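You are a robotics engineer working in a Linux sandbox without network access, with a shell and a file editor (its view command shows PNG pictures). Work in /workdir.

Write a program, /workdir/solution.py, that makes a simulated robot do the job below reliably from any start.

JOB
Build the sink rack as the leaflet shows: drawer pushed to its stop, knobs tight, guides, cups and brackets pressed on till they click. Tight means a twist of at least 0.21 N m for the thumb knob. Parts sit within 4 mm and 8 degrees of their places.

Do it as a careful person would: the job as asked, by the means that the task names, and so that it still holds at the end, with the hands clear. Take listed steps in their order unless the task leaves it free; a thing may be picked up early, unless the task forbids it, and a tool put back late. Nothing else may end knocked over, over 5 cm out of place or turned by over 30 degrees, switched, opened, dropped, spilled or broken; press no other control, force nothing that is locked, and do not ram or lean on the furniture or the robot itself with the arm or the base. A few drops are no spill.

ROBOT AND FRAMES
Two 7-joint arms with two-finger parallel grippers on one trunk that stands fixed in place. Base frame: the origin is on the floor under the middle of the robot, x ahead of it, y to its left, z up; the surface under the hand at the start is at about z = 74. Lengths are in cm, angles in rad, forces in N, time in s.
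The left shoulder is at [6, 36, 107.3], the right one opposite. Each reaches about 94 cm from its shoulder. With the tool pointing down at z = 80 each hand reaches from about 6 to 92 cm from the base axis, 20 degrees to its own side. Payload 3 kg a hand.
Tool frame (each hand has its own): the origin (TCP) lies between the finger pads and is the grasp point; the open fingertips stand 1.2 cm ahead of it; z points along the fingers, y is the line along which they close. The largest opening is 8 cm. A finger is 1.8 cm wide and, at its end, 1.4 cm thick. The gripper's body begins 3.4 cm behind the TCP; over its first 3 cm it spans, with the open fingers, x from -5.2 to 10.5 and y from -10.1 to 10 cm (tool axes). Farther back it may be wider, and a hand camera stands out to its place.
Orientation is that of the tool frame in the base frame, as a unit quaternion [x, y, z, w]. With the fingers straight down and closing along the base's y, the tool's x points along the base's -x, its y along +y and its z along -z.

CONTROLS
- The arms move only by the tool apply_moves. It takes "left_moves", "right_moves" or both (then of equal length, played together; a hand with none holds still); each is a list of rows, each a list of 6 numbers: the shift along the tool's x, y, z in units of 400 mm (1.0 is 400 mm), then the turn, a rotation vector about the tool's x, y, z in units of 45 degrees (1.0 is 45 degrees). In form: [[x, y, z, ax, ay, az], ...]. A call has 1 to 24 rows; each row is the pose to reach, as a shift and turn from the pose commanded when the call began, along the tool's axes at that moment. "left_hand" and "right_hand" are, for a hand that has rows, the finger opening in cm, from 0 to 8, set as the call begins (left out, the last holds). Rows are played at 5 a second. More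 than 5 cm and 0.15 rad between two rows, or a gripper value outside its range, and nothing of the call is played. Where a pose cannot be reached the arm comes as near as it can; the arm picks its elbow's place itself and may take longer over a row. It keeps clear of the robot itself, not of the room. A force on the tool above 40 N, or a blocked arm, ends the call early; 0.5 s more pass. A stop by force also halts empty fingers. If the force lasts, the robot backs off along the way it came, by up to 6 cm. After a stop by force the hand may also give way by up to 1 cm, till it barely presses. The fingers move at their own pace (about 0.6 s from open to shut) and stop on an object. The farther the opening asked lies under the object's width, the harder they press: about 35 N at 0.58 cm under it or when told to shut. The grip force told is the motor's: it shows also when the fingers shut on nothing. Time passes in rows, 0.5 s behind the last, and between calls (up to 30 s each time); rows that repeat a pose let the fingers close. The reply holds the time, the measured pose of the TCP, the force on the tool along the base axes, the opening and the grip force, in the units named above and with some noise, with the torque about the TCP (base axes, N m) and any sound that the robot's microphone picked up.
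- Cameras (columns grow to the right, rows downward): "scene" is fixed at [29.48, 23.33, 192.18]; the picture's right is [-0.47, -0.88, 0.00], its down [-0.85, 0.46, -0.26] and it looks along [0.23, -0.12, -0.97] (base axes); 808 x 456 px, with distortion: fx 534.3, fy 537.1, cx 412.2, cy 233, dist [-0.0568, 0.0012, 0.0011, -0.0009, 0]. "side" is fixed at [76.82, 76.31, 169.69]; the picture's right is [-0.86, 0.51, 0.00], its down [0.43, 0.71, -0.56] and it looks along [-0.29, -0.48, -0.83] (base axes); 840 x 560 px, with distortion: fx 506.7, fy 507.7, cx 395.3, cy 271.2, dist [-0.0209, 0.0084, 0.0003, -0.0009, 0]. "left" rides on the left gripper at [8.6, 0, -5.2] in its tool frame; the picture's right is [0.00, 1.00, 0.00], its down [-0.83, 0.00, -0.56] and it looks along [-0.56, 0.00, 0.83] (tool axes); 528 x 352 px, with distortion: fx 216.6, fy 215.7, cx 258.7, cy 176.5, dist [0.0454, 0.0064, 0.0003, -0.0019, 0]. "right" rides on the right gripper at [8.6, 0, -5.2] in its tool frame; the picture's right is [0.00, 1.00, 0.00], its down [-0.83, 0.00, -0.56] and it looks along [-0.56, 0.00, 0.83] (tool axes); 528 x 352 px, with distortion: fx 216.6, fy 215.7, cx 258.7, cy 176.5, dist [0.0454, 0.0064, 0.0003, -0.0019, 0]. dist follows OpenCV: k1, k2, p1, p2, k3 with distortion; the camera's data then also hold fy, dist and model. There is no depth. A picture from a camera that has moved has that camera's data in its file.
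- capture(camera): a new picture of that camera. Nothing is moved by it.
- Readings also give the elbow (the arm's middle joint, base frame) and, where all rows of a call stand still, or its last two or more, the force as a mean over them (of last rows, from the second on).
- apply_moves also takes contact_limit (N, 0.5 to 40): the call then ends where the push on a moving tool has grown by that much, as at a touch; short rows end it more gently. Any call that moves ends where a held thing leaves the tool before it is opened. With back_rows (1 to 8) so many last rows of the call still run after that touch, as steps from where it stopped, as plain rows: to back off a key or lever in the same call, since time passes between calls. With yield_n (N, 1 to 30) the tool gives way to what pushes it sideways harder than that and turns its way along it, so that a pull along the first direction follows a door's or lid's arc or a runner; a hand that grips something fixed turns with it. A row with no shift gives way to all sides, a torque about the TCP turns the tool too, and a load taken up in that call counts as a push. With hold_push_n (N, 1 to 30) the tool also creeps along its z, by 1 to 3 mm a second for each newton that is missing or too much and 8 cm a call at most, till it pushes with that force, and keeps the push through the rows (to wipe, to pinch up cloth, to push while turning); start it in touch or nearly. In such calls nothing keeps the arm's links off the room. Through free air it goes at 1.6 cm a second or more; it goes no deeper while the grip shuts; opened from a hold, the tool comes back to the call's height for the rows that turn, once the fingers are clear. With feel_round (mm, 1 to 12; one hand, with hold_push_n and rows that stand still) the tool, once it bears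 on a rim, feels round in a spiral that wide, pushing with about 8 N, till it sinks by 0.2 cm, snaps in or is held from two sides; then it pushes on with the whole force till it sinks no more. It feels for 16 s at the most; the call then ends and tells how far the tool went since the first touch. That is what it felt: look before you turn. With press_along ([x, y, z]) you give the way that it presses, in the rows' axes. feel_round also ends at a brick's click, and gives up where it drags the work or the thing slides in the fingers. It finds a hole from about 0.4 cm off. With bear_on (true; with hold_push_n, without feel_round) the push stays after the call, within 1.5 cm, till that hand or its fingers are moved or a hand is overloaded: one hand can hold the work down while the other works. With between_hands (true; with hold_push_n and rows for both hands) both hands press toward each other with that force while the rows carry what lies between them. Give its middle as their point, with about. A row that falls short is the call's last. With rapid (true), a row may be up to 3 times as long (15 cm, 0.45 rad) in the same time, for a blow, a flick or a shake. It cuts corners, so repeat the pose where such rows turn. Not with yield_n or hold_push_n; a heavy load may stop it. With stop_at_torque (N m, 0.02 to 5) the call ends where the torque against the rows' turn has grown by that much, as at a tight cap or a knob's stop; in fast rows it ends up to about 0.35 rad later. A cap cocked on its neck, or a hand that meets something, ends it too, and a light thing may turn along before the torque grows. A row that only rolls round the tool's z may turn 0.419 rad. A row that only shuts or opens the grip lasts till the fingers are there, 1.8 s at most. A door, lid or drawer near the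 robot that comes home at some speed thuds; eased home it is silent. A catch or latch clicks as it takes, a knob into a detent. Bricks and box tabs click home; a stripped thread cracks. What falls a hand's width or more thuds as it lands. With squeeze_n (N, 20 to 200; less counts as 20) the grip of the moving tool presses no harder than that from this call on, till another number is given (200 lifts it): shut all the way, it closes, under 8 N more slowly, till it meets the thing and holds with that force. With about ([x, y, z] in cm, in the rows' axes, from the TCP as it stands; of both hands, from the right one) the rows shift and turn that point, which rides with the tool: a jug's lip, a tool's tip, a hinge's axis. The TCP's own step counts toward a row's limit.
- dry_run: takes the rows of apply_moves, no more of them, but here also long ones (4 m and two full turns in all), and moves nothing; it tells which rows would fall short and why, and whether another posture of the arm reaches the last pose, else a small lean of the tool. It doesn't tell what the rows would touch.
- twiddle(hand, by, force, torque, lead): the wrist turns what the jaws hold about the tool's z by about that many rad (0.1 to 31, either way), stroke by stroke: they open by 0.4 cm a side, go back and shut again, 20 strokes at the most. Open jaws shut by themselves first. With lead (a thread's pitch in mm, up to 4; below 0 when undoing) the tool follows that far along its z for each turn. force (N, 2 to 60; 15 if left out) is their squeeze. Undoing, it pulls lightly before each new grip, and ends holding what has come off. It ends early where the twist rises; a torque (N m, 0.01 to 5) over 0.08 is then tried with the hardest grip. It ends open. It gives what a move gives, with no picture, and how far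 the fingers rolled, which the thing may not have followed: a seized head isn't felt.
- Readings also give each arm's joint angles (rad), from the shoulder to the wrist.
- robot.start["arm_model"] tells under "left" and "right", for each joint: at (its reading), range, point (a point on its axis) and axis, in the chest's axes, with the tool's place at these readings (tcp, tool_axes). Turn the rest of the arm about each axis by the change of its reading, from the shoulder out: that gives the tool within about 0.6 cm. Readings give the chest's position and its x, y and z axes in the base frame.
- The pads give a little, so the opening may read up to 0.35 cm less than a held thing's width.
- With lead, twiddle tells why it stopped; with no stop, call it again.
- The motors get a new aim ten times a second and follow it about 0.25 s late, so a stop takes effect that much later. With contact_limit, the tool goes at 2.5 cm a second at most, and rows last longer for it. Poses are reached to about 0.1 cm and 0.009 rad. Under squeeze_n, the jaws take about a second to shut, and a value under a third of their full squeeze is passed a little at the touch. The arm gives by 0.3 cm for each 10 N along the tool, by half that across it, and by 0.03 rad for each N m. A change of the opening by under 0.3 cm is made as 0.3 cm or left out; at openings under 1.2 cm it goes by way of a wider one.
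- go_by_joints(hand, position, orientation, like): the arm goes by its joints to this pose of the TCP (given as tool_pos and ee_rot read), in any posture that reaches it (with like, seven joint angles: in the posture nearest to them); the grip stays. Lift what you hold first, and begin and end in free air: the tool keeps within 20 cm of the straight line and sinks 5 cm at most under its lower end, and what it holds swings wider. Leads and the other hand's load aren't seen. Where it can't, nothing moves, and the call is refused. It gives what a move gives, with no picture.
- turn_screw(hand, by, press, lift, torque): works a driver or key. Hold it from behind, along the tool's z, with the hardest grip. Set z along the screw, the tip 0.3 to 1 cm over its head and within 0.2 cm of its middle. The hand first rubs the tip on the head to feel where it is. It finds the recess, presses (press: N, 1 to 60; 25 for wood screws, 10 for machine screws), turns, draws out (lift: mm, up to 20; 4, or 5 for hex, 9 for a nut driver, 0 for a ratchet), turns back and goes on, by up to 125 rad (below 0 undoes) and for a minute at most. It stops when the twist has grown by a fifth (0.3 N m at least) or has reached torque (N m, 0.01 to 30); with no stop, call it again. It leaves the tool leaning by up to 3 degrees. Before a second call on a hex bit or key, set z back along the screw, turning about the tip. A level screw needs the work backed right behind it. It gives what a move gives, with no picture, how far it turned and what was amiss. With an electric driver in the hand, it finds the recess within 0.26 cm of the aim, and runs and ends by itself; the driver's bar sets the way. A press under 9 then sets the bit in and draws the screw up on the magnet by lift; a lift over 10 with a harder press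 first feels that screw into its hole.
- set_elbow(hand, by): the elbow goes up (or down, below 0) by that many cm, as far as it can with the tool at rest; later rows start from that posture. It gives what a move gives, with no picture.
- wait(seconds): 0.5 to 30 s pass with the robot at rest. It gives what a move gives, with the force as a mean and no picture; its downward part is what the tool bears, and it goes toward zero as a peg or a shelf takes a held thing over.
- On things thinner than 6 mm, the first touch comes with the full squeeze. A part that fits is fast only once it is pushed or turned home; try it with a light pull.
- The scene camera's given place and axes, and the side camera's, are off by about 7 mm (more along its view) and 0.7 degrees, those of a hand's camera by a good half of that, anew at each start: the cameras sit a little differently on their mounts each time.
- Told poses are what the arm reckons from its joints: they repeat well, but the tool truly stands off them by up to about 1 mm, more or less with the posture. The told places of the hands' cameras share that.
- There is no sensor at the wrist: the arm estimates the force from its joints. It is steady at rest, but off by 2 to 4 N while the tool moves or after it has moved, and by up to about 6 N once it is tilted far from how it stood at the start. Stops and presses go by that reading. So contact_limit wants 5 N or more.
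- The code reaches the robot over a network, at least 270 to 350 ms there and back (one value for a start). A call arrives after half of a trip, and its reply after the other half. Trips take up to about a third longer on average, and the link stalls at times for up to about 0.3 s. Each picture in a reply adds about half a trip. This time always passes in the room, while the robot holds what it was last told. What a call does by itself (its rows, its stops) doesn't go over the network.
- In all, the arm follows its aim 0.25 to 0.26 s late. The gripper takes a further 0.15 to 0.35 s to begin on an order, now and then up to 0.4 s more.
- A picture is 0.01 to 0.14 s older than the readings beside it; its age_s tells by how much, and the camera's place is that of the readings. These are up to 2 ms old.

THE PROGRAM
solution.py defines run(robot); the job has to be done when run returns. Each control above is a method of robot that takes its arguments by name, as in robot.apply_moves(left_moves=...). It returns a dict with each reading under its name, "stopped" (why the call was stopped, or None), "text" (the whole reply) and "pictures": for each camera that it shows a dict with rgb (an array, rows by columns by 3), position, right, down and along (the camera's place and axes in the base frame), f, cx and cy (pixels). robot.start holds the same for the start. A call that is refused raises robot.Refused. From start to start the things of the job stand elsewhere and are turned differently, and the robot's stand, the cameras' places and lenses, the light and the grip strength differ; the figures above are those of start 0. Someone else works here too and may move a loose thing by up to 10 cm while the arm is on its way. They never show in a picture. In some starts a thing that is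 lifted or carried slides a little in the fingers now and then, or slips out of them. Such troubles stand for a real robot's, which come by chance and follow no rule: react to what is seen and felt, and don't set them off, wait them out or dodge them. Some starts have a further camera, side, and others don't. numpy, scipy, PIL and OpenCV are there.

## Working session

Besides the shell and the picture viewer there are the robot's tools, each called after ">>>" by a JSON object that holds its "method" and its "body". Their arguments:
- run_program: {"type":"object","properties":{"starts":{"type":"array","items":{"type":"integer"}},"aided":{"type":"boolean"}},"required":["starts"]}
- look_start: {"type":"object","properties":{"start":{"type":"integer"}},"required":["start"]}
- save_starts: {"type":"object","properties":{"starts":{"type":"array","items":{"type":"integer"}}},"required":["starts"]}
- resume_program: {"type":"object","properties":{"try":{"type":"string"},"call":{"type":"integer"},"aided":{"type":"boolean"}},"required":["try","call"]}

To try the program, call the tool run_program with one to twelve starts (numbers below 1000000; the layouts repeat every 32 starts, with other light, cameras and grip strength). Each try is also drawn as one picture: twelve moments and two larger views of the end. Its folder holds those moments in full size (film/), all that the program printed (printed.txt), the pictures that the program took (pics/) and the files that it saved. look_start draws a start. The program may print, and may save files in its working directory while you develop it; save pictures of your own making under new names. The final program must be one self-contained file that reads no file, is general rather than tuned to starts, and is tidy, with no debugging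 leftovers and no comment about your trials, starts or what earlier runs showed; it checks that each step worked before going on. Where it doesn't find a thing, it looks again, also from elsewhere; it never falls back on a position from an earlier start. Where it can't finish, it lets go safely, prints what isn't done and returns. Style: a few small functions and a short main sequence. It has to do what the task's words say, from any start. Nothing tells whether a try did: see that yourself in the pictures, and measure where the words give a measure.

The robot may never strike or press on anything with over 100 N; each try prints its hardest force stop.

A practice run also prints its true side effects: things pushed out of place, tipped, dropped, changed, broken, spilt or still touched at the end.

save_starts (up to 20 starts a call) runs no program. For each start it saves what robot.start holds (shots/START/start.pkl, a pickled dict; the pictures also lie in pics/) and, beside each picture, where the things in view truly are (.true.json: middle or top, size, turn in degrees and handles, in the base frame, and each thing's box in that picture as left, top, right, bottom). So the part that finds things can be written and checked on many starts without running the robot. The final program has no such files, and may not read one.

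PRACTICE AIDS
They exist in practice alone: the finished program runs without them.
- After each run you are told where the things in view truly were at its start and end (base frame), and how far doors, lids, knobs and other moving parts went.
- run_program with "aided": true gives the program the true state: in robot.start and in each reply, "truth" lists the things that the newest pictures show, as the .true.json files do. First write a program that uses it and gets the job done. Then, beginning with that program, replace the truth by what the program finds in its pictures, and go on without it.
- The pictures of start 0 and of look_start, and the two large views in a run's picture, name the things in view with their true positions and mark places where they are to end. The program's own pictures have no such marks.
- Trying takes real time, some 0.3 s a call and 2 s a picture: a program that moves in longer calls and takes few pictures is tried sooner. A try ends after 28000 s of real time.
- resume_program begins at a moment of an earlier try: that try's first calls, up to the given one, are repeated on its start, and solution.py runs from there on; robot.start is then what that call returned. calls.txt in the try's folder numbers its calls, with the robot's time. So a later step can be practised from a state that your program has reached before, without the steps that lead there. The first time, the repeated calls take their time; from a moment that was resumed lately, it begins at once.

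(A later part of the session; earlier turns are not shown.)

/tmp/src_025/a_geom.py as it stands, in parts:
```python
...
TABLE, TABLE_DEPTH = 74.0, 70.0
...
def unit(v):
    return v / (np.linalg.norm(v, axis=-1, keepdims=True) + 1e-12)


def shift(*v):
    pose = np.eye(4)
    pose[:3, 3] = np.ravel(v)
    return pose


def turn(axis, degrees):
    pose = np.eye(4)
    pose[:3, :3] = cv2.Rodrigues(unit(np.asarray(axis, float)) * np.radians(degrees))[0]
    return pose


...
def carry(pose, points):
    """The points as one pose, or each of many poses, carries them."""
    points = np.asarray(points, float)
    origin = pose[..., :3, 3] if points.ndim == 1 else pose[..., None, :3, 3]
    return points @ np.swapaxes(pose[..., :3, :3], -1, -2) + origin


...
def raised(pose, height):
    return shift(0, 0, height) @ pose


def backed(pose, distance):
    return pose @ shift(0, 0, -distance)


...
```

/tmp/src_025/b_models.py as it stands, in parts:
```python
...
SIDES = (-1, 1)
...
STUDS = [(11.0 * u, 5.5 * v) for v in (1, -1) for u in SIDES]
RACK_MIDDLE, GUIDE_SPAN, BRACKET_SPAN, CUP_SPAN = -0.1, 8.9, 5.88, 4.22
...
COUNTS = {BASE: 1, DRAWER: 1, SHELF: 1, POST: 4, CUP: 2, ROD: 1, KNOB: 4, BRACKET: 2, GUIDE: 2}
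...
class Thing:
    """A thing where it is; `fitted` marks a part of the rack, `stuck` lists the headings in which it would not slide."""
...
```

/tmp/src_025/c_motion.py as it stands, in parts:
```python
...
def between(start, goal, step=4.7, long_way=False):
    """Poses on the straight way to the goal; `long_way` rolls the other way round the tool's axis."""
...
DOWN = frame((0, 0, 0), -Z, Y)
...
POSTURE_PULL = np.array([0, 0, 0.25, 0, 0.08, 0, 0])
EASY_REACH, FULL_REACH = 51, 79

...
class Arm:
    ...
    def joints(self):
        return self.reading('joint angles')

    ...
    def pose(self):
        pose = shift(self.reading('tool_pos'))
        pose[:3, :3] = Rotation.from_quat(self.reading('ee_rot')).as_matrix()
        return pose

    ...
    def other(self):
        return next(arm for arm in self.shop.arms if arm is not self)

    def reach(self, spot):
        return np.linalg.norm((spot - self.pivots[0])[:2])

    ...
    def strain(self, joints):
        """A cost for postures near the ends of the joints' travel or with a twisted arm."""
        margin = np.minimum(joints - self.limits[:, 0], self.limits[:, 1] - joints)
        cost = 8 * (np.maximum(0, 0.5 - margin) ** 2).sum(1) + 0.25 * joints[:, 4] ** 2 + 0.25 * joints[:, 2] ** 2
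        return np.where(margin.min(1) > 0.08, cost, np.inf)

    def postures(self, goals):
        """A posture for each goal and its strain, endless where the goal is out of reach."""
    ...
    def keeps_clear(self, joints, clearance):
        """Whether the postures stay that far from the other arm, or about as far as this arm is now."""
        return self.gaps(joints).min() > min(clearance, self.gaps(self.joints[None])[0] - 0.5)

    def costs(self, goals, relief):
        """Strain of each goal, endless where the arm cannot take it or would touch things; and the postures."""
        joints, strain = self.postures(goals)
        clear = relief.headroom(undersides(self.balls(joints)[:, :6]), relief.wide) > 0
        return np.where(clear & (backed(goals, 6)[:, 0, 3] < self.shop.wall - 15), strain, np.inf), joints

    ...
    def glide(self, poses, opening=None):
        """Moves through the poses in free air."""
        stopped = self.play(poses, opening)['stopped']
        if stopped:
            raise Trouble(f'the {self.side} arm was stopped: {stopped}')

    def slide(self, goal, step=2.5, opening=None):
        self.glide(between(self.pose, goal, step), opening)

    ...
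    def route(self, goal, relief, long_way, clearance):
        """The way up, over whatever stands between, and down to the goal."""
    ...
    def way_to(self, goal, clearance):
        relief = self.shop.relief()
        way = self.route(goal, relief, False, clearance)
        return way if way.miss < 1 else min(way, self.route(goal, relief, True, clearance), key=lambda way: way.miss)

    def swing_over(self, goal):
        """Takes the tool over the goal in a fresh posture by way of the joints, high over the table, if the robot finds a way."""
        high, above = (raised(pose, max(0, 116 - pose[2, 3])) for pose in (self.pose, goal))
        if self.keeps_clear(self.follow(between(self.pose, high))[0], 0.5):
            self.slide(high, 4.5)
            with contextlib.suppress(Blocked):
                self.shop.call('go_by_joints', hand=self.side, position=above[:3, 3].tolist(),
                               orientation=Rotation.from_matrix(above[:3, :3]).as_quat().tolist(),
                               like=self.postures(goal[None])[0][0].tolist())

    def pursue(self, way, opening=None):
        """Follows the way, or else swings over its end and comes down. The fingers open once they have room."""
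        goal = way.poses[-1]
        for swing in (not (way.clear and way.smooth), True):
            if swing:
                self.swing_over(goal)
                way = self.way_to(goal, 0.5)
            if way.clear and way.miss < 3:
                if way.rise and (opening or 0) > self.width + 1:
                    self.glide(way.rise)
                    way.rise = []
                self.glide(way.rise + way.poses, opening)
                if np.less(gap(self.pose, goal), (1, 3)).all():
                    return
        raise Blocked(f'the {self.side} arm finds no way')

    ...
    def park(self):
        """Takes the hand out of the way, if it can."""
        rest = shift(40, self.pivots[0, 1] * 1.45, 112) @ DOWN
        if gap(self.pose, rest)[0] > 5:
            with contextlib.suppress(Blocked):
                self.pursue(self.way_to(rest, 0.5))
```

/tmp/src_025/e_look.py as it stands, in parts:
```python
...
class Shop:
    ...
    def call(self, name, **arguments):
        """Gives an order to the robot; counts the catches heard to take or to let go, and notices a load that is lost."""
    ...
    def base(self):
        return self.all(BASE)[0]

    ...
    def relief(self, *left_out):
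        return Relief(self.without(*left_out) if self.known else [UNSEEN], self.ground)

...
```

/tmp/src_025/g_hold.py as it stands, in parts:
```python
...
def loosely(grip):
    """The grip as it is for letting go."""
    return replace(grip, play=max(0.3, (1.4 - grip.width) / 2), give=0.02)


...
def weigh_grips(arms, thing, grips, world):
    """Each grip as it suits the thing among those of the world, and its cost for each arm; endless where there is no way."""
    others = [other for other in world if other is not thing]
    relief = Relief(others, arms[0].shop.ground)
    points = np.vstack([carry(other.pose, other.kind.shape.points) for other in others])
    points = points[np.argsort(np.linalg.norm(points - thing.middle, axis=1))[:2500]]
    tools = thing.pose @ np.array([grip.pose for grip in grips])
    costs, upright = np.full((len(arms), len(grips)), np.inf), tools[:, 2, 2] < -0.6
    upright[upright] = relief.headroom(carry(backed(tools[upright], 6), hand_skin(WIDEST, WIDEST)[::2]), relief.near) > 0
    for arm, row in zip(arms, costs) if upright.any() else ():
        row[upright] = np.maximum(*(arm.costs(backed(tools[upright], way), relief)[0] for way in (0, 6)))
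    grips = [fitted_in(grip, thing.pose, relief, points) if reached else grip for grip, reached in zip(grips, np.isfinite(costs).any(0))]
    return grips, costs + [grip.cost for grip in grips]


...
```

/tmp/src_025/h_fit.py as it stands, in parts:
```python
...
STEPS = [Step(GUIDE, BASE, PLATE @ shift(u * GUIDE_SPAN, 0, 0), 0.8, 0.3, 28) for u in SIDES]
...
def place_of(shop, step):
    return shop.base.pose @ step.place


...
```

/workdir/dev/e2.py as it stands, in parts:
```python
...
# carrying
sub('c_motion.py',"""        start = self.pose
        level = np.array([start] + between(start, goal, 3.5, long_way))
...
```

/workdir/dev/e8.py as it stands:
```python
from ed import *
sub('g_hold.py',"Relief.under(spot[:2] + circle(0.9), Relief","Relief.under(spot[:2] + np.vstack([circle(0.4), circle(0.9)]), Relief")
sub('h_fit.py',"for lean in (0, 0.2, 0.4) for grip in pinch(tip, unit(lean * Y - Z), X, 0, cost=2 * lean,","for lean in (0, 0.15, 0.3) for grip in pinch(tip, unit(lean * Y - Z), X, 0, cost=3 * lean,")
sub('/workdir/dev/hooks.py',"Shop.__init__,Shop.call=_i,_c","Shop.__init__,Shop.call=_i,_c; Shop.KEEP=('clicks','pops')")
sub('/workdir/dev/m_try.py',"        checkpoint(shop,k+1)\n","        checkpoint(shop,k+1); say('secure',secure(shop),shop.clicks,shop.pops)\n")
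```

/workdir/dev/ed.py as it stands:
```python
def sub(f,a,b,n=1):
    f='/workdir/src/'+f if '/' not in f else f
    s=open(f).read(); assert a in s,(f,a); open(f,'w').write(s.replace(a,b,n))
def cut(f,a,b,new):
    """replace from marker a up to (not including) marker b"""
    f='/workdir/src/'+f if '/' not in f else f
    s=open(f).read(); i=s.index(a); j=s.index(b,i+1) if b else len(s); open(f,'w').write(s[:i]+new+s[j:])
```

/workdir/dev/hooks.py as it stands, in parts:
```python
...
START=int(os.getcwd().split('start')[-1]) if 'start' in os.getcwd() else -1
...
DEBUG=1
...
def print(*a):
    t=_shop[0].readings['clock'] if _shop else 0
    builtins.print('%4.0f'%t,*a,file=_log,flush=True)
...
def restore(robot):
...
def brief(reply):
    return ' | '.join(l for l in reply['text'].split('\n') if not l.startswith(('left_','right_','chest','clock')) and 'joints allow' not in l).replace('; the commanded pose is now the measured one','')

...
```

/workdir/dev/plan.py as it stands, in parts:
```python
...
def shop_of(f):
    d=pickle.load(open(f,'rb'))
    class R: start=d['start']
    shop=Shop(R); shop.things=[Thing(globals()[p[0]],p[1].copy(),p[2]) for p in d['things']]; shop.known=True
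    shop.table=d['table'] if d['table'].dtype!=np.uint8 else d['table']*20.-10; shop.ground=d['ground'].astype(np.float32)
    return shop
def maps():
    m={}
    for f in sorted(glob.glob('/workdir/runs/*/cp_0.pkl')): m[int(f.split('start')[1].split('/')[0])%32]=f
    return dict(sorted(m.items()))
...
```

```bash
cd /workdir/dev; cat > /tmp/p1.py <<'E'
import sys; sys.path.insert(0,'/workdir/dev')
from ed import *
cut('c_motion.py','    def swing_over(self, goal):','    def pursue(self','''    def aloft(self, pose):
        """The pose lifted high over the table and drawn in to within easy reach."""
        out = (pose[:3, 3] - self.pivots[0]) * (1, 1, 0)
        return shift(Z * max(0, 116 - pose[2, 3]) - unit(out) * max(0, np.linalg.norm(out) - 68)) @ pose

    def swing_over(self, goal):
        """Takes the tool toward the goal in a fresh posture by way of the joints, high over the table, as far as the robot finds a way."""
        high, above = self.aloft(self.pose), self.aloft(goal)
        way = self.route(high, self.shop.relief(), False, 0.5)
        if not way.clear:
            return
        self.glide(way.rise + way.poses)
        nearer = [shift((high - above)[:3, 3] * part) @ above for part in (0, 0.3, 0.6, 1)]
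        stops = np.array(nearer + between(above, high)[2::3] + [high])
        for k, (stop, posture, strain) in enumerate(zip(stops, *self.postures(stops))):
            with contextlib.suppress(Blocked):
                if np.isfinite(strain) and self.keeps_clear(posture[None], 3):
                    self.shop.call('go_by_joints', hand=self.side, position=stop[:3, 3].tolist(),
                                   orientation=Rotation.from_matrix(stop[:3, :3]).as_quat().tolist(), like=posture.tolist())
                    DEBUG and print('  swung', self.side, k, len(stops), self.joints.round(1))
                    return
        DEBUG and print('  no swing', self.side, self.joints.round(1))

''')
E
python /tmp/p1.py
cat > m_twist.py <<'E'
CASES=[('right',[65.23,-10.55,116.01],[0.979,-0.108,0.151,-0.083],[2.358,-0.201,-1.874,1.857,-0.271,0.888,-2.342]),
('right',[64.0,-21.03,116.04],[-0.019,0.763,0.593,0.255],[1.702,-0.941,-1.377,2.264,0.808,0.387,-0.714]),
('right',[40,-52,116],[0,1,0,0],[-2.5,0.9,2.4,2.4,-0.6,1.5,0.1]),
('left',[40,52,116],[0,1,0,0],[-2.5,0.9,2.4,2.4,-0.6,1.5,0.1]),
('right',[40,-52,116],[0,1,0,0],[1.778,0.801,-2.403,2.463,0.518,1.36,-0.918])]
def run(robot):
    shop,name=restore(robot); shop.ground[:]=TABLE+19; shop.known=True
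    rng=np.random.default_rng(START)
    side,p,q,j=CASES[START%5]; arm=shop.arms[side=='right']; arm.other.park()
    for n in range(7):
        try: shop.call('go_by_joints',hand=side,position=p,orientation=q,like=j)
        except Blocked as e:
            print('setup refused',str(e)[:200])
            try:
                arm.park(); arm.slide(raised(arm.pose,4)); shop.call('go_by_joints',hand=side,position=p,orientation=q,like=j)
            except Blocked as e: print('again'); continue
        print('set',arm.joints.round(1))
        while 1:
            goal=shift(rng.uniform(55,76),rng.uniform(-10,25),100)@turn(Z,rng.uniform(0,360))@DOWN@turn(Y,rng.choice([0,15,-15,30,-30]))
            if np.isfinite(arm.postures(goal[None])[1][0]): break
        try:
            arm.swing_over(goal); w=arm.way_to(goal,0.5); print('goal',goal[:3,3].round(),'miss',round(w.miss,2)); arm.pursue(w); print('there',arm.joints.round(1))
            arm.slide(arm.aloft(arm.pose),4)
        except Trouble as e: print('FAIL',e)
    try:
        shop.call('go_by_joints',hand=side,position=p,orientation=q,like=j); print('set',arm.joints.round(1))
        r=shop.call('set_elbow',hand=side,by=40); print('elbow',arm.joints.round(1),brief(r))
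    except Blocked as e: print(e)
E
python build.py hooks.py m_twist.py
```

```text
2581 lines
```

>>> {"method": "run_program", "body": {"starts": [0,1,2,3,4]}}

```text
start 0: the program ran to its end; ended at 115 s after 38 calls; force stops 0; side effects: none; picture: runs/026_start0/film.png
truly, at the start (base frame, cm): rack base middle [57.7, 16.5, 75.9], turned -87.0 degrees; rack drawer middle [62.7, -9.0, 77.4], turned -90.0 degrees; rack post middle [50.3, 57.6, 81.4], turned -90.0 degrees; rack post middle [50.3, 51.2, 81.4], turned -90.0 degrees; rack post middle [50.3, 44.8, 81.4], turned -90.0 degrees; rack post middle [50.3, 38.4, 81.4], turned -90.0 degrees; rack shelf middle [62.3, 48.0, 76.0], turned -90.0 degrees; rag rod middle [42.2, -13.0, 75.7], turned -90.0 degrees; drawer guide middle [63.2, -34.2, 74.5], turned 34.0 degrees; drawer guide middle [38.5, -31.9, 74.5], turned 21.0 degrees; thumb knob middle [62.3, 65.5, 75.4], turned 144.0 degrees; thumb knob middle [46.0, 59.4, 75.9], turned -95.0 degrees; thumb knob middle [42.9, 54.7, 75.8], turned -156.0 degrees; thumb knob middle [38.7, 38.6, 75.8], turned 159.0 degrees; brush cup middle [73.3, 8.1, 76.4], turned -6.0 degrees; rail bracket middle [49.1, -3.5, 75.2], turned -130.0 degrees
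truly, at the end (base frame, cm): rack base middle [57.7, 16.5, 75.9], turned -87.0 degrees; rack drawer middle [62.7, -9.0, 77.4], turned -90.0 degrees; rack post middle [50.3, 57.6, 81.4], turned -90.0 degrees; rack post middle [50.3, 51.2, 81.4], turned -90.0 degrees; rack post middle [50.3, 44.8, 81.4], turned -90.0 degrees; rack post middle [50.3, 38.4, 81.4], turned -90.0 degrees; rack shelf middle [62.3, 48.0, 76.0], turned -90.0 degrees; rag rod middle [42.2, -13.0, 75.7], turned -90.0 degrees; drawer guide middle [63.2, -34.2, 74.5], turned 34.0 degrees; drawer guide middle [38.5, -31.9, 74.5], turned 21.0 degrees; thumb knob middle [62.3, 65.5, 75.4], turned 144.0 degrees; thumb knob middle [46.0, 59.4, 75.9], turned -95.0 degrees; thumb knob middle [42.9, 54.7, 75.8], turned -156.0 degrees; thumb knob middle [38.7, 38.6, 75.8], turned 159.0 degrees; brush cup middle [73.3, 8.1, 76.4], turned -6.0 degrees; rail bracket middle [49.1, -3.5, 75.2], turned -130.0 degrees

start 1: the program ran to its end; ended at 101 s after 38 calls; force stops 0; side effects: none; picture: runs/026_start1/film.png
truly, at the start (base frame, cm): rack base middle [55.1, 2.6, 75.9], turned -95.0 degrees; rack drawer middle [57.7, -24.0, 77.4], turned -90.0 degrees; rack post middle [45.3, 42.6, 81.4], turned -90.0 degrees; rack post middle [45.3, 36.2, 81.4], turned -90.0 degrees; rack post middle [45.3, 29.8, 81.4], turned -90.0 degrees; rack post middle [45.3, 23.4, 81.4], turned -90.0 degrees; rack shelf middle [57.3, 33.0, 76.0], turned -90.0 degrees; rag rod middle [44.6, -36.0, 75.4], turned -88.0 degrees; drawer guide middle [70.0, -32.7, 74.5], turned -35.0 degrees; drawer guide middle [70.9, -23.0, 74.5], turned 157.0 degrees; thumb knob middle [31.5, 30.9,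 75.4], turned 179.0 degrees; thumb knob middle [41.6, 55.9, 75.4], turned 79.0 degrees; thumb knob middle [42.3, 41.9, 75.8], turned -30.0 degrees; thumb knob middle [36.4, 4.2, 75.4], turned -33.0 degrees; brush cup middle [38.8, -9.7, 76.4], turned 150.0 degrees; rail bracket middle [51.6, -43.4, 74.8], turned 147.0 degrees
truly, at the end (base frame, cm): rack base middle [55.1, 2.6, 75.9], turned -95.0 degrees; rack drawer middle [57.7, -24.0, 77.4], turned -90.0 degrees; rack post middle [45.3, 42.6, 81.4], turned -90.0 degrees; rack post middle [45.3, 36.2, 81.4], turned -90.0 degrees; rack post middle [45.3, 29.8, 81.4], turned -90.0 degrees; rack post middle [45.3, 23.4, 81.4], turned -90.0 degrees; rack shelf middle [57.3, 33.0, 76.0], turned -90.0 degrees; rag rod middle [44.6, -36.0, 75.4], turned -88.0 degrees; drawer guide middle [70.0, -32.7, 74.5], turned -35.0 degrees; drawer guide middle [70.9, -23.0, 74.5], turned 157.0 degrees; thumb knob middle [31.5, 30.9, 75.4], turned 179.0 degrees; thumb knob middle [41.6, 55.9, 75.4], turned 79.0 degrees; thumb knob middle [42.3, 41.9, 75.8], turned -30.0 degrees; thumb knob middle [36.4, 4.2, 75.4], turned -33.0 degrees; brush cup middle [38.8, -9.7, 76.4], turned 150.0 degrees; rail bracket middle [51.6, -43.4, 74.8], turned 147.0 degrees

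start 2: the program ran to its end; ended at 134 s after 38 calls; force stops 0; side effects: none; picture: runs/026_start2/film.png
truly, at the start (base frame, cm): rack base middle [68.9, 5.5, 75.9], turned -85.0 degrees; rack drawer middle [72.7, -19.0, 77.4], turned -90.0 degrees; rack post middle [60.3, 47.6, 81.4], turned -90.0 degrees; rack post middle [60.3, 41.2, 81.4], turned -90.0 degrees; rack post middle [60.3, 34.8, 81.4], turned -90.0 degrees; rack post middle [60.3, 28.4, 81.4], turned -90.0 degrees; rack shelf middle [72.3, 38.0, 76.0], turned -90.0 degrees; rag rod middle [46.7, -14.1, 74.8], turned 87.0 degrees; drawer guide middle [58.6, -44.9, 74.5], turned 46.0 degrees; drawer guide middle [73.3, -44.9, 74.5], turned 110.0 degrees; thumb knob middle [64.8, 60.6, 75.4], turned 79.0 degrees; thumb knob middle [52.3, 46.8, 75.8], turned -177.0 degrees; thumb knob middle [84.2, 29.1, 75.4], turned 148.0 degrees; thumb knob middle [55.2, 8.5, 75.4], turned 144.0 degrees; brush cup middle [58.4, -13.6, 77.9], turned -90.0 degrees; rail bracket middle [44.9, -35.2, 74.8], turned -114.0 degrees
truly, at the end (base frame, cm): rack base middle [68.9, 5.5, 75.9], turned -85.0 degrees; rack drawer middle [72.7, -19.0, 77.4], turned -90.0 degrees; rack post middle [60.3, 47.6, 81.4], turned -90.0 degrees; rack post middle [60.3, 41.2, 81.4], turned -90.0 degrees; rack post middle [60.3, 34.8, 81.4], turned -90.0 degrees; rack post middle [60.3, 28.4, 81.4], turned -90.0 degrees; rack shelf middle [72.3, 38.0, 76.0], turned -90.0 degrees; rag rod middle [46.7, -14.1, 74.8], turned 87.0 degrees; drawer guide middle [58.6, -44.9, 74.5], turned 46.0 degrees; drawer guide middle [73.3, -44.9, 74.5], turned 110.0 degrees; thumb knob middle [64.8, 60.6, 75.4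], turned 79.0 degrees; thumb knob middle [52.3, 46.8, 75.8], turned -177.0 degrees; thumb knob middle [84.2, 29.1, 75.4], turned 148.0 degrees; thumb knob middle [55.2, 8.5, 75.4], turned 144.0 degrees; brush cup middle [58.4, -13.6, 77.9], turned -90.0 degrees; rail bracket middle [44.9, -35.2, 74.8], turned -114.0 degrees

start 3: the program ran to its end; ended at 130 s after 38 calls; force stops 0; side effects: none; picture: runs/026_start3/film.png
truly, at the start (base frame, cm): rack base middle [58.7, 8.4, 75.9], turned -87.0 degrees; rack drawer middle [62.7, -19.0, 77.4], turned -90.0 degrees; rack post middle [51.5, 47.8, 81.4], turned -87.0 degrees; rack post middle [51.8, 41.4, 81.4], turned -87.0 degrees; rack post middle [52.1, 35.0, 81.4], turned -87.0 degrees; rack post middle [52.5, 28.6, 81.4], turned -87.0 degrees; rack shelf middle [63.9, 38.9, 76.0], turned -87.0 degrees; rag rod middle [37.4, -20.1, 74.7], turned 88.0 degrees; drawer guide middle [54.8, -44.3, 74.5], turned 37.0 degrees; drawer guide middle [41.2, -43.4, 74.5], turned -36.0 degrees; thumb knob middle [35.8, 35.3, 75.4], turned 157.0 degrees; thumb knob middle [55.3, 56.3, 75.3], turned -38.0 degrees; thumb knob middle [43.3, 35.3, 75.8], turned 12.0 degrees; thumb knob middle [44.9, 8.9, 75.4], turned -93.0 degrees; brush cup middle [42.7, -3.9, 76.4], turned 0.0 degrees; rail bracket middle [67.5, -44.4, 74.8], turned -75.0 degrees
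truly, at the end (base frame, cm): rack base middle [58.7, 8.4, 75.9], turned -87.0 degrees; rack drawer middle [62.7, -19.0, 77.4], turned -90.0 degrees; rack post middle [51.5, 47.8, 81.4], turned -87.0 degrees; rack post middle [51.8, 41.4, 81.4], turned -87.0 degrees; rack post middle [52.1, 35.0, 81.4], turned -87.0 degrees; rack post middle [52.5, 28.6, 81.4], turned -87.0 degrees; rack shelf middle [63.9, 38.9, 76.0], turned -87.0 degrees; rag rod middle [37.4, -20.1, 74.7], turned 88.0 degrees; drawer guide middle [54.8, -44.3, 74.5], turned 37.0 degrees; drawer guide middle [41.2, -43.4, 74.5], turned -36.0 degrees; thumb knob middle [35.8, 35.3, 75.4], turned 157.0 degrees; thumb knob middle [55.3, 56.3, 75.3], turned -38.0 degrees; thumb knob middle [43.3, 35.3, 75.8], turned 12.0 degrees; thumb knob middle [44.9, 8.9, 75.4], turned -93.0 degrees; brush cup middle [42.7, -3.9, 76.4], turned 0.0 degrees; rail bracket middle [67.5, -44.4, 74.8], turned -75.0 degrees

start 4: the program ran to its end; ended at 121 s after 38 calls; force stops 0; side effects: none; picture: runs/026_start4/film.png
truly, at the start (base frame, cm): rack base middle [60.9, 12.5, 75.9], turned -97.0 degrees; rack drawer middle [62.7, -14.0, 77.4], turned -90.0 degrees; rack post middle [50.3, 52.6, 81.4], turned -90.0 degrees; rack post middle [50.3, 46.2, 81.4], turned -90.0 degrees; rack post middle [50.3, 39.8, 81.4], turned -90.0 degrees; rack post middle [50.3, 33.4, 81.4], turned -90.0 degrees; rack shelf middle [62.3, 43.0, 76.0], turned -90.0 degrees; rag rod middle [40.6, -23.3, 75.1], turned 91.0 degrees; drawer guide middle [75.7, -29.4, 74.5], turned -8.0 degrees; drawer guide middle [53.5, -36.9, 74.5], turned -113.0 degrees; thumb knob middle [50.3, 65.7, 75.4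], turned 138.0 degrees; thumb knob middle [44.2, 44.3, 75.8], turned -144.0 degrees; thumb knob middle [36.2, 47.2, 75.4], turned -170.0 degrees; thumb knob middle [44.9, 16.4, 75.4], turned 162.0 degrees; brush cup middle [70.3, -41.2, 76.4], turned -145.0 degrees; rail bracket middle [74.5, -13.3, 74.8], turned 84.0 degrees
truly, at the end (base frame, cm): rack base middle [60.9, 12.5, 75.9], turned -97.0 degrees; rack drawer middle [62.7, -14.0, 77.4], turned -90.0 degrees; rack post middle [50.3, 52.6, 81.4], turned -90.0 degrees; rack post middle [50.3, 46.2, 81.4], turned -90.0 degrees; rack post middle [50.3, 39.8, 81.4], turned -90.0 degrees; rack post middle [50.3, 33.4, 81.4], turned -90.0 degrees; rack shelf middle [62.3, 43.0, 76.0], turned -90.0 degrees; rag rod middle [40.6, -23.3, 75.1], turned 91.0 degrees; drawer guide middle [75.7, -29.4, 74.5], turned -8.0 degrees; drawer guide middle [53.5, -36.9, 74.5], turned -113.0 degrees; thumb knob middle [50.3, 65.7, 75.4], turned 138.0 degrees; thumb knob middle [44.2, 44.3, 75.8], turned -144.0 degrees; thumb knob middle [36.2, 47.2, 75.4], turned -170.0 degrees; thumb knob middle [44.9, 16.4, 75.4], turned 162.0 degrees; brush cup middle [70.3, -41.2, 76.4], turned -145.0 degrees; rail bracket middle [74.5, -13.3, 74.8], turned 84.0 degrees
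```

```bash
cd /workdir/runs; for s in 0 1 2 3 4; do echo == $s; cut -c1-170 026_start$s/log.txt; done
```

```text
== 0
   7 set [ 2.3 -0.3 -1.8  1.9 -0.3  0.9 -2.3]
  13   swung right 0 11 [ 0.5  0.4  0.   1.3 -0.   1.5  0.3]
  13 goal [ 68.  -1. 100.] miss 0.0
  15 there [ 0.5  0.6  0.   1.4 -0.   1.1  0.3]
  22 set [ 2.3 -0.3 -1.8  1.9 -0.4  0.9 -2.3]
  28   swung right 0 11 [ 0.9  0.2  0.   1.8 -0.5  0.8  0.9]
  28 goal [ 55.  20. 100.] miss 0.0
  30 there [ 0.9  0.5  0.   1.7 -0.6  0.6  1.1]
  38 set [ 2.3 -0.3 -1.8  1.9 -0.3  0.9 -2.3]
  45   swung right 0 11 [ 0.5  0.4  0.   1.3 -0.   1.5  1.3]
  45 goal [ 70.  -4. 100.] miss 0.0
  47 there [ 0.5  0.6  0.   1.4 -0.   1.2  1.3]
  54 set [ 2.3 -0.3 -1.8  1.9 -0.3  0.9 -2.3]
  61   swung right 0 11 [ 0.7  0.2  0.   1.6 -0.1  1.1  0.5]
  61 goal [ 61.   5. 100.] miss 0.0
  63 there [ 0.7  0.4  0.   1.8 -0.2  0.7  0.6]
  69 set [ 2.3 -0.2 -1.8  1.9 -0.3  0.9 -2.3]
  75   swung right 0 8 [ 0.7  0.2  0.1  1.6  0.   1.  -3.3]
  75 goal [ 58.  13. 100.] miss 0.0
  77 there [ 0.7  0.5  0.1  1.7 -0.   0.7 -3.3]
  83 set [ 2.3 -0.3 -1.8  1.9 -0.3  0.9 -2.3]
  88   swung right 0 7 [ 0.8  0.3  0.   1.6 -0.2  1.1 -2.4]
  88 goal [ 58.  15. 100.] miss 0.0
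  90 there [ 0.8  0.5  0.1  1.6 -0.2  0.8 -2.4]
  96 set [ 2.3 -0.3 -1.8  1.9 -0.3  0.9 -2.3]
 103   swung right 0 11 [ 0.6  0.4  0.   1.3 -0.   1.5  1.4]
 103 goal [ 62.   7. 100.] miss 0.0
 105 there [ 0.7  0.5  0.   1.5 -0.   1.1  1.4]
 113 set [ 2.3 -0.3 -1.8  1.9 -0.3  0.9 -2.3]
 114 elbow [ 2.4 -0.2 -1.9  1.9 -0.2  0.9 -2.4] right hand out of reach, approached as far as the arm can: row 1
== 1
   7 set [ 1.7 -1.  -1.4  2.3  0.8  0.4 -0.7]
  11   swung right 0 8 [ 0.7  0.1  0.1  1.9  0.1  0.6 -0.2]
  11 goal [ 66.  23. 100.] miss 0.01
  14 there [ 0.7  0.8  0.1  1.3  0.   0.6 -0.2]
  19 set [ 1.7 -0.9 -1.4  2.3  0.8  0.4 -0.7]
  25   swung right 0 9 [ 0.8  0.5 -0.1  1.2 -0.5  1.6  1.9]
  25 goal [ 62.   5. 100.] miss 0.0
  27 there [ 0.8  0.6 -0.1  1.4 -0.5  1.3  2. ]
  33 set [ 1.7 -1.  -1.4  2.3  0.8  0.4 -0.7]
  38   swung right 0 8 [ 0.7  0.1  0.   1.8 -0.4  0.8  0.8]
  38 goal [ 64.   9. 100.] miss 0.0
  40 there [ 0.7  0.5 -0.   1.8 -0.5  0.5  0.9]
  45 set [ 1.7 -0.9 -1.4  2.3  0.8  0.4 -0.7]
  51   swung right 0 9 [0.4 0.3 0.1 1.5 0.5 1.3 1.6]
  51 goal [ 66.   2. 100.] miss 0.0
  53 there [0.4 0.5 0.1 1.6 0.6 1.  1.5]
  59 set [ 1.7 -1.  -1.4  2.3  0.8  0.4 -0.7]
  64   swung right 0 9 [ 0.7  0.8 -0.   0.6 -0.   2.  -0.2]
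  64 goal [ 61.   6. 100.] miss 0.01
  66 there [ 0.7  0.7  0.   1.2 -0.1  1.5 -0.2]
  72 set [ 1.7 -0.9 -1.4  2.3  0.8  0.4 -0.7]
  77   swung right 1 9 [0.4 0.8 0.1 0.7 0.3 2.1 0.7]
  77 goal [ 61.   7. 100.] miss 0.01
  80 there [0.5 0.9 0.1 0.9 0.3 1.8 0.7]
  86 set [ 1.7 -1.  -1.4  2.3  0.8  0.4 -0.7]
  90   swung right 0 9 [ 0.4  0.3  0.1  1.6  0.5  1.2 -1.4]
  90 goal [ 70.   9. 100.] miss 0.0
  93 there [ 0.4  0.8  0.1  1.2  0.5  1.  -1.4]
  98 set [ 1.7 -0.9 -1.4  2.3  0.8  0.4 -0.7]
 100 elbow [ 1.5 -0.2 -1.4  2.2  1.5  1.  -1. ] right hand out of reach, approached as far as the arm can: row 1
== 2
   8 set [-2.5  0.9  2.4  2.4 -0.6  1.6  0.1]
  16   swung right 0 9 [ 0.7  0.4  0.   1.4 -0.3  1.5  1.9]
  16 goal [ 60.   0. 100.] miss 0.0
  18 there [ 0.7  0.4  0.   1.7 -0.3  1.1  2. ]
  26 set [-2.5  0.9  2.4  2.4 -0.6  1.5  0.1]
  34   swung right 0 10 [ 0.6  0.6  0.1  0.9 -0.1  1.8 -3.5]
  34 goal [ 58.   5. 100.] miss 0.01
  36 there [ 0.6  0.6  0.1  1.4 -0.2  1.4 -3.4]
  44 set [-2.5  0.9  2.4  2.4 -0.6  1.5  0.1]
  51   swung right 0 9 [ 0.7  0.2  0.1  1.7 -0.5  1.   1.2]
  51 goal [ 64.  12. 100.] miss 0.0
  53 there [ 0.7  0.6  0.   1.5 -0.6  0.8  1.3]
  61 set [-2.5  0.9  2.4  2.4 -0.6  1.6  0.1]
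  69   swung right 0 10 [ 0.6  0.3  0.   1.5 -0.5  1.4 -1.4]
  69 goal [ 63.  -3. 100.] miss 0.0
  71 there [ 0.6  0.4  0.   1.7 -0.6  1.1 -1.2]
  78 set [-2.5  0.9  2.4  2.4 -0.6  1.5  0.2]
  86   swung right 0 8 [-0.  -0.   0.5  1.9  0.2  1.1 -0.9]
  86 goal [ 57.  -6. 100.] miss 0.0
  88 there [ 0.   0.2  0.5  2.2  0.2  0.7 -0.9]
  94 set [-2.5  0.9  2.4  2.4 -0.6  1.6  0.1]
 104   swung right 1 11 [ 0.3  0.1  0.2  1.7 -0.   1.6 -3.2]
 104 goal [ 64.   8. 100.] miss 0.06
 107 there [ 0.6  0.9  0.1  0.8 -0.1  1.7 -3. ]
 116 set [-2.5  0.9  2.4  2.4 -0.6  1.6  0.2]
 122   swung right 1 9 [ 0.3  0.1  0.1  1.6 -0.1  1.6 -0.2]
 122 goal [ 66.  -2. 100.] miss 0.01
 125 there [ 0.5  0.7  0.1  1.2 -0.1  1.5 -0.1]
 133 set [-2.5  0.9  2.4  2.4 -0.6  1.6  0.1]
 134 elbow [-2.8  0.7  2.5  2.4 -0.4  1.4 -0.1] right hand out of reach, approached as far as the arm can: row 1
== 3
   9 set [-2.5  0.9  2.4  2.4 -0.6  1.5  0.1]
  17   swung left 0 9 [ 0.3  0.   0.2  2.   0.4  0.8 -0.9]
  17 goal [ 57.  -2. 100.] miss 0.0
  19 there [ 0.3  0.2  0.3  2.1  0.6  0.4 -1.1]
  27 set [-2.5  0.9  2.3  2.4 -0.6  1.6  0.1]
  34   swung left 0 12 [ 0.5  0.3  0.1  1.4  0.1  1.7 -2.8]
  34 goal [ 57.   5. 100.] miss 0.0
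  36 there [ 0.4  0.4  0.1  1.7  0.1  1.3 -2.8]
  44 set [-2.5  0.9  2.3  2.4 -0.6  1.6  0.2]
  52   swung left 0 8 [ 0.4 -0.1  0.1  2.  -0.3  1.2  1.2]
  52 goal [ 58.  16. 100.] miss 0.0
  54 there [ 0.3  0.1  0.1  2.2 -0.3  0.8  1.4]
  61 set [-2.5  0.9  2.3  2.4 -0.6  1.6  0.1]
  68   swung left 0 11 [ 0.5  0.3  0.1  1.5 -0.3  1.2 -2. ]
  68 goal [ 66.   5. 100.] miss 0.0
  70 there [ 0.5  0.4  0.1  1.8 -0.3  0.9 -1.9]
  78 set [-2.5  0.9  2.4  2.4 -0.6  1.6  0.1]
  85   swung left 0 9 [ 0.1  0.2 -0.   1.5  0.3  1.3  1.8]
  85 goal [ 70.  23. 100.] miss 0.0
  87 there [0.1 0.4 0.  1.8 0.3 0.9 1.7]
  94 set [-2.5  0.9  2.4  2.4 -0.6  1.5  0.1]
 101   swung left 0 9 [ 0.3  0.2  0.1  1.6  0.5  1.1 -1.3]
 101 goal [ 67.   6. 100.] miss 0.0
 104 there [ 0.2  0.4  0.1  1.8  0.6  0.8 -1.5]
 111 set [-2.5  0.9  2.4  2.4 -0.6  1.5  0.1]
 118   swung left 0 8 [ 0.2  0.3  0.   1.5 -0.   1.4  1.5]
 118 goal [ 69.  23. 100.] miss 0.0
 120 there [ 0.2  0.3  0.   1.8 -0.   1.   1.5]
 128 set [-2.5  0.9  2.4  2.4 -0.6  1.6  0.1]
 129 elbow [-2.8  0.7  2.5  2.4 -0.4  1.4 -0.1] left hand out of reach, approached as far as the arm can: row 1
== 4
   8 set [ 1.7  0.8 -2.4  2.4  0.5  1.5 -0.9]
  14   swung right 0 9 [ 0.7  0.2 -0.   1.7 -0.5  0.9  1. ]
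  14 goal [ 75.   8. 100.] miss 0.01
  16 there [ 0.7  0.8 -0.1  1.3 -0.5  0.8  1. ]
  23 set [ 1.7  0.8 -2.4  2.4  0.5  1.5 -0.9]
  30   swung right 0 9 [ 0.6  0.4 -0.   1.3  0.   1.4  1.8]
  30 goal [ 68.   3. 100.] miss 0.0
  32 there [ 0.6  0.6 -0.   1.3  0.   1.2  1.8]
  40 set [ 1.7  0.8 -2.4  2.4  0.5  1.5 -0.9]
  46   swung right 0 12 [ 0.8  0.2  0.1  1.6 -0.2  1.1 -2.5]
  46 goal [ 59.  21. 100.] miss 0.0
  48 there [ 0.8  0.7  0.1  1.4 -0.2  0.9 -2.5]
  56 set [ 1.7  0.8 -2.4  2.4  0.5  1.5 -0.9]
  62   swung right 0 9 [ 0.6  0.3  0.   1.6 -0.2  1.1  0.8]
  62 goal [ 76.   3. 100.] miss 0.01
  64 there [ 0.5  0.8 -0.   1.1 -0.2  1.   0.8]
  72 set [ 1.7  0.8 -2.4  2.4  0.5  1.5 -0.9]
  79   swung right 0 9 [ 0.5  0.2  0.1  1.6  0.1  1.  -0.2]
  79 goal [ 75.  13. 100.] miss 0.14
  81 there [ 0.6  1.1  0.1  0.6  0.   1.2 -0.2]
  89 set [ 1.7  0.8 -2.4  2.4  0.5  1.5 -0.9]
  95   swung right 0 9 [ 0.7  0.3  0.   1.5 -0.2  1.2  1. ]
  95 goal [ 65.   8. 100.] miss 0.0
  97 there [ 0.7  0.6  0.   1.5 -0.3  0.9  1.1]
 104 set [ 1.7  0.8 -2.4  2.4  0.5  1.5 -0.9]
 111   swung right 0 12 [ 0.5  0.6  0.   1.   0.1  1.8 -2.8]
 111 goal [ 62.  -2. 100.] miss 0.01
 113 there [ 0.5  0.6  0.1  1.4  0.1  1.4 -2.8]
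 120 set [ 1.7  0.8 -2.4  2.4  0.5  1.5 -0.9]
 121 elbow [ 2.3  0.6 -2.8  2.4  0.2  1.3 -0.6] right hand out of reach, approached as far as the arm can: row 1
```

```bash
cd /workdir/dev; cat > /tmp/p2.py <<'E'
import sys; sys.path.insert(0,'/workdir/dev')
from ed import *
cut('c_motion.py','        nearer = [shift(','    def pursue(self','''        stops = np.array([shift((high - above)[:3, 3] * part) @ above for part in (0, 0.3, 0.6, 1)] + [high])
        for stop, posture, strain in zip(stops, *self.postures(stops)):
            with contextlib.suppress(Blocked):
                if np.isfinite(strain) and self.keeps_clear(posture[None], 1):
                    self.shop.call('go_by_joints', hand=self.side, position=stop[:3, 3].tolist(),
                                   orientation=Rotation.from_matrix(stop[:3, :3]).as_quat().tolist(), like=posture.tolist())
                    return
        DEBUG and print('  no swing', self.side, self.joints.round(1))

''')
sub('c_motion.py',"""        cost = 8 * (np.maximum(0, 0.5 - margin) ** 2).sum(1) + 0.25 * joints[:, 4] ** 2 + 0.25 * joints[:, 2] ** 2
""","""        cost = np.maximum(0, 0.5 - margin) ** 2 @ CRAMP + 0.25 * joints[:, 4] ** 2 + 0.25 * joints[:, 2] ** 2
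""")
sub('c_motion.py',"EASY_REACH, FULL","CRAMP = np.array([8, 8, 8, 18, 8, 8, 8])\nEASY_REACH, FULL")
sub('g_hold.py',"row[upright] = np.maximum(*(arm.costs(backed(tools[upright], way), relief)[0] for way in (0, 6)))",
"""stages = np.vstack([tools[upright], backed(tools[upright], 6), raised(tools[upright], 10)])
        row[upright] = arm.costs(stages, relief)[0].reshape(3, -1).max(0)""")
E
python /tmp/p2.py; cat sim.py; cat > t_cup.py <<'E'
from plan import *
M=maps()
for s,f in M.items():
    shop=shop_of(f); B=shop.base.pose
    studs=max(map(shop.reach,carry(B,[(u,v,0) for u,v in STUDS]))); hooks=max(map(shop.reach,carry(B,[(u*CUP_SPAN,7.1,0) for u in SIDES])))
    if hooks<74: print(s,round(studs,1),round(hooks,1)); continue
    out=[]
    for k in (3,4,8,9,14,15):
        world=[t for t in shop.things if t.kind not in COUNTS]+[shop.base]+[Thing(st.kind,place_of(shop,st),True) for st in STEPS[:k]]
        step=STEPS[k]; fitting=[loosely(g) for g in step.kind.grips if g.fits]
        c=weigh_grips(shop.arms,Thing(step.kind,place_of(shop,step)),fitting,world)[1]
        out.append('%s %.1f/%d'%(step.kind.name,c.min(),np.isfinite(c).sum()))
    print(s,round(studs,1),round(hooks,1),out)
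E
python t_cup.py
```

```text
"""plays the planner on saved maps, with the motions faked"""
from plan import *
import lib; g=vars(lib); LOG=[]
def f_scrut(shop,thing): return []
def f_pick(shop,thing,views,to_go=0):
    cost,arm,grip=best_pick(shop.arms,thing,shop.things,to_go)
    if np.isinf(cost): raise Trouble('NO WAY %s %s'%(thing.kind.name,thing.middle.round(1)))
    if grip.cost>4.5 or cost>14: LOG.append('%s%s w%.1f c%.0f/%.0f'%(thing.kind.name,thing.middle[:2].round(),grip.width,grip.cost,cost))
    shop.things.remove(thing); arm.load,arm.grip,arm.hold=thing,grip,inv(grip.pose); return arm
def f_draw(thing,views,arm,pin,way):
    LOG.append('DRAG %s%s by %s'%(thing.kind.name,thing.middle[:2].round(),way[:2].round())); thing.pose=laid_flat(Thing(thing.kind,shift(way)@thing.pose),arm.shop.without(thing))[0].pose
_goal=[None]
def f_travel(self,goal,*a): _goal[0]=goal
def f_creep(arm,goal,*a): return False
def f_let(arm):
    t,arm.load=arm.load,None; m=t.middle; t.pose=raised(_goal[0],-2.5)@arm.hold; arm.shop.things.append(t); LOG.append('aside %s%s>%s'%(t.kind.name,m[:2].round(),t.middle[:2].round()))
def f_mount(shop,step):
    place=place_of(shop,step)
    if not shop.loose(step.kind): LOG.append('-'+step.kind.name); shop.things.append(Thing(step.kind,place,True)); return
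    tg=costs_to_go(shop,step.kind,place,shop.things)
    if np.isinf(tg).all(): raise Trouble('NOPLACE')
    arm=take(shop,shop.loose(step.kind),tg); t,arm.load=arm.load,None; t.pose,t.fitted=place,True; shop.things.append(t)
def f_shift(shop,carrier,way):
    part=shop.all(carrier)[0]; c=best_pick(shop.arms,part,shop.things)[0]; LOG.append('SHIFT %s %s c%.0f'%(carrier.name,way[:2].round(),c)); c<np.inf and shop.move_rack(shift(way))
g['shift_rack']=f_shift
Arm.travel=f_travel; Arm.withdraw=lambda *a:None
g.update(scrutinise=f_scrut,pick_up=f_pick,drag=f_draw,creep=f_creep,let_go=f_let,mount=f_mount,find_rack=lambda *a:None,recover=lambda *a:None,look_again=lambda *a:None,print=lambda *a:LOG.append('!'+str(a[0])) if '!'+str(a[0]) not in LOG else None)
def go(s,f):
    shop=shop_of(f); LOG.clear(); t=time.process_time()
    for x in list(shop.things):
        if x.middle[0]>105: shop.things.remove(x)
        elif x.kind in COUNTS and not x.fitted:
            fl,a=laid_flat(x,shop.without(x))
            if a<6 and abs(fl.middle[2]-x.middle[2])<.3: x.pose=fl.pose
    for k,step in enumerate(STEPS):
        if not persist(shop,attempt,step):
            LOG.append('FAILED %d'%k); [shop.things.remove(x) for x in shop.loose(step.kind)[:1]]; shop.things.append(Thing(step.kind,place_of(shop,step),True))
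    print(s,'(%.0fs)'%(time.process_time()-t),'; '.join(LOG).replace('.]',']').replace('. ',' ').replace('[ ','['),flush=True)
if __name__=='__main__':
    M=maps()
    for s in ([int(a) for a in sys.argv[1:]] or M): go(s,M[s])
0 65.3 63.5
1 60.1 65.2
2 75.9 78.2 ['post 0.0/18', 'post 0.0/20', 'knob 0.0/5', 'knob 0.0/5', 'cup 1.4/8', 'cup 1.8/8']
3 67.8 67.6
4 68.7 67.8
5 74.8 79.4 ['post 0.0/20', 'post 0.0/16', 'knob 0.0/4', 'knob 0.0/5', 'cup 1.8/6', 'cup 1.6/7']
6 67.1 65.8
7 72.1 72.2
8 77.4 76.1 ['post 0.0/17', 'post 0.0/22', 'knob 0.0/5', 'knob 0.1/8', 'cup 1.4/9', 'cup 1.4/8']
9 75.5 77.2 ['post 0.0/19', 'post 0.0/24', 'knob 0.0/5', 'knob 0.0/9', 'cup 1.4/9', 'cup 1.4/9']
10 66.9 65.1
11 72.4 75.4 ['post 0.0/22', 'post 0.0/27', 'knob 0.0/5', 'knob 0.0/9', 'cup 1.4/10', 'cup 1.4/10']
12 62.4 66.9
13 65.7 68.9
14 71.0 68.4
15 74.5 72.7
16 82.6 82.6 ['post 0.1/16', 'post 0.4/13', 'knob 0.5/5', 'knob inf/0', 'cup 4.0/2', 'cup inf/0']
17 72.9 72.3
18 60.1 64.6
19 76.7 75.3 ['post 0.0/17', 'post 0.0/23', 'knob 0.0/5', 'knob 0.0/8', 'cup 1.4/9', 'cup 1.4/9']
20 77.3 75.9 ['post 0.0/17', 'post 0.0/22', 'knob 0.0/5', 'knob 0.1/8', 'cup 1.4/9', 'cup 1.4/8']
21 82.2 81.7 ['post 0.0/15', 'post 0.4/14', 'knob 0.0/5', 'knob inf/0', 'cup 1.8/6', 'cup 2.7/1']
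22 69.9 69.4
23 72.2 75.9 ['post 0.0/24', 'post 0.0/24', 'knob 0.0/5', 'knob 0.0/5', 'cup 1.4/9', 'cup 1.4/10']
24 66.0 64.3
25 72.1 70.8
26 74.7 79.0 ['post 0.0/20', 'post 0.0/19', 'knob 0.0/5', 'knob 0.0/5', 'cup 1.8/8', 'cup 1.5/7']
27 67.8 66.6
28 77.8 81.9 ['post 0.0/16', 'post 0.0/14', 'knob 0.2/5', 'knob 0.2/5', 'cup 2.5/2', 'cup 2.4/2']
29 73.9 70.7
30 65.4 69.9
31 67.0 71.6
```

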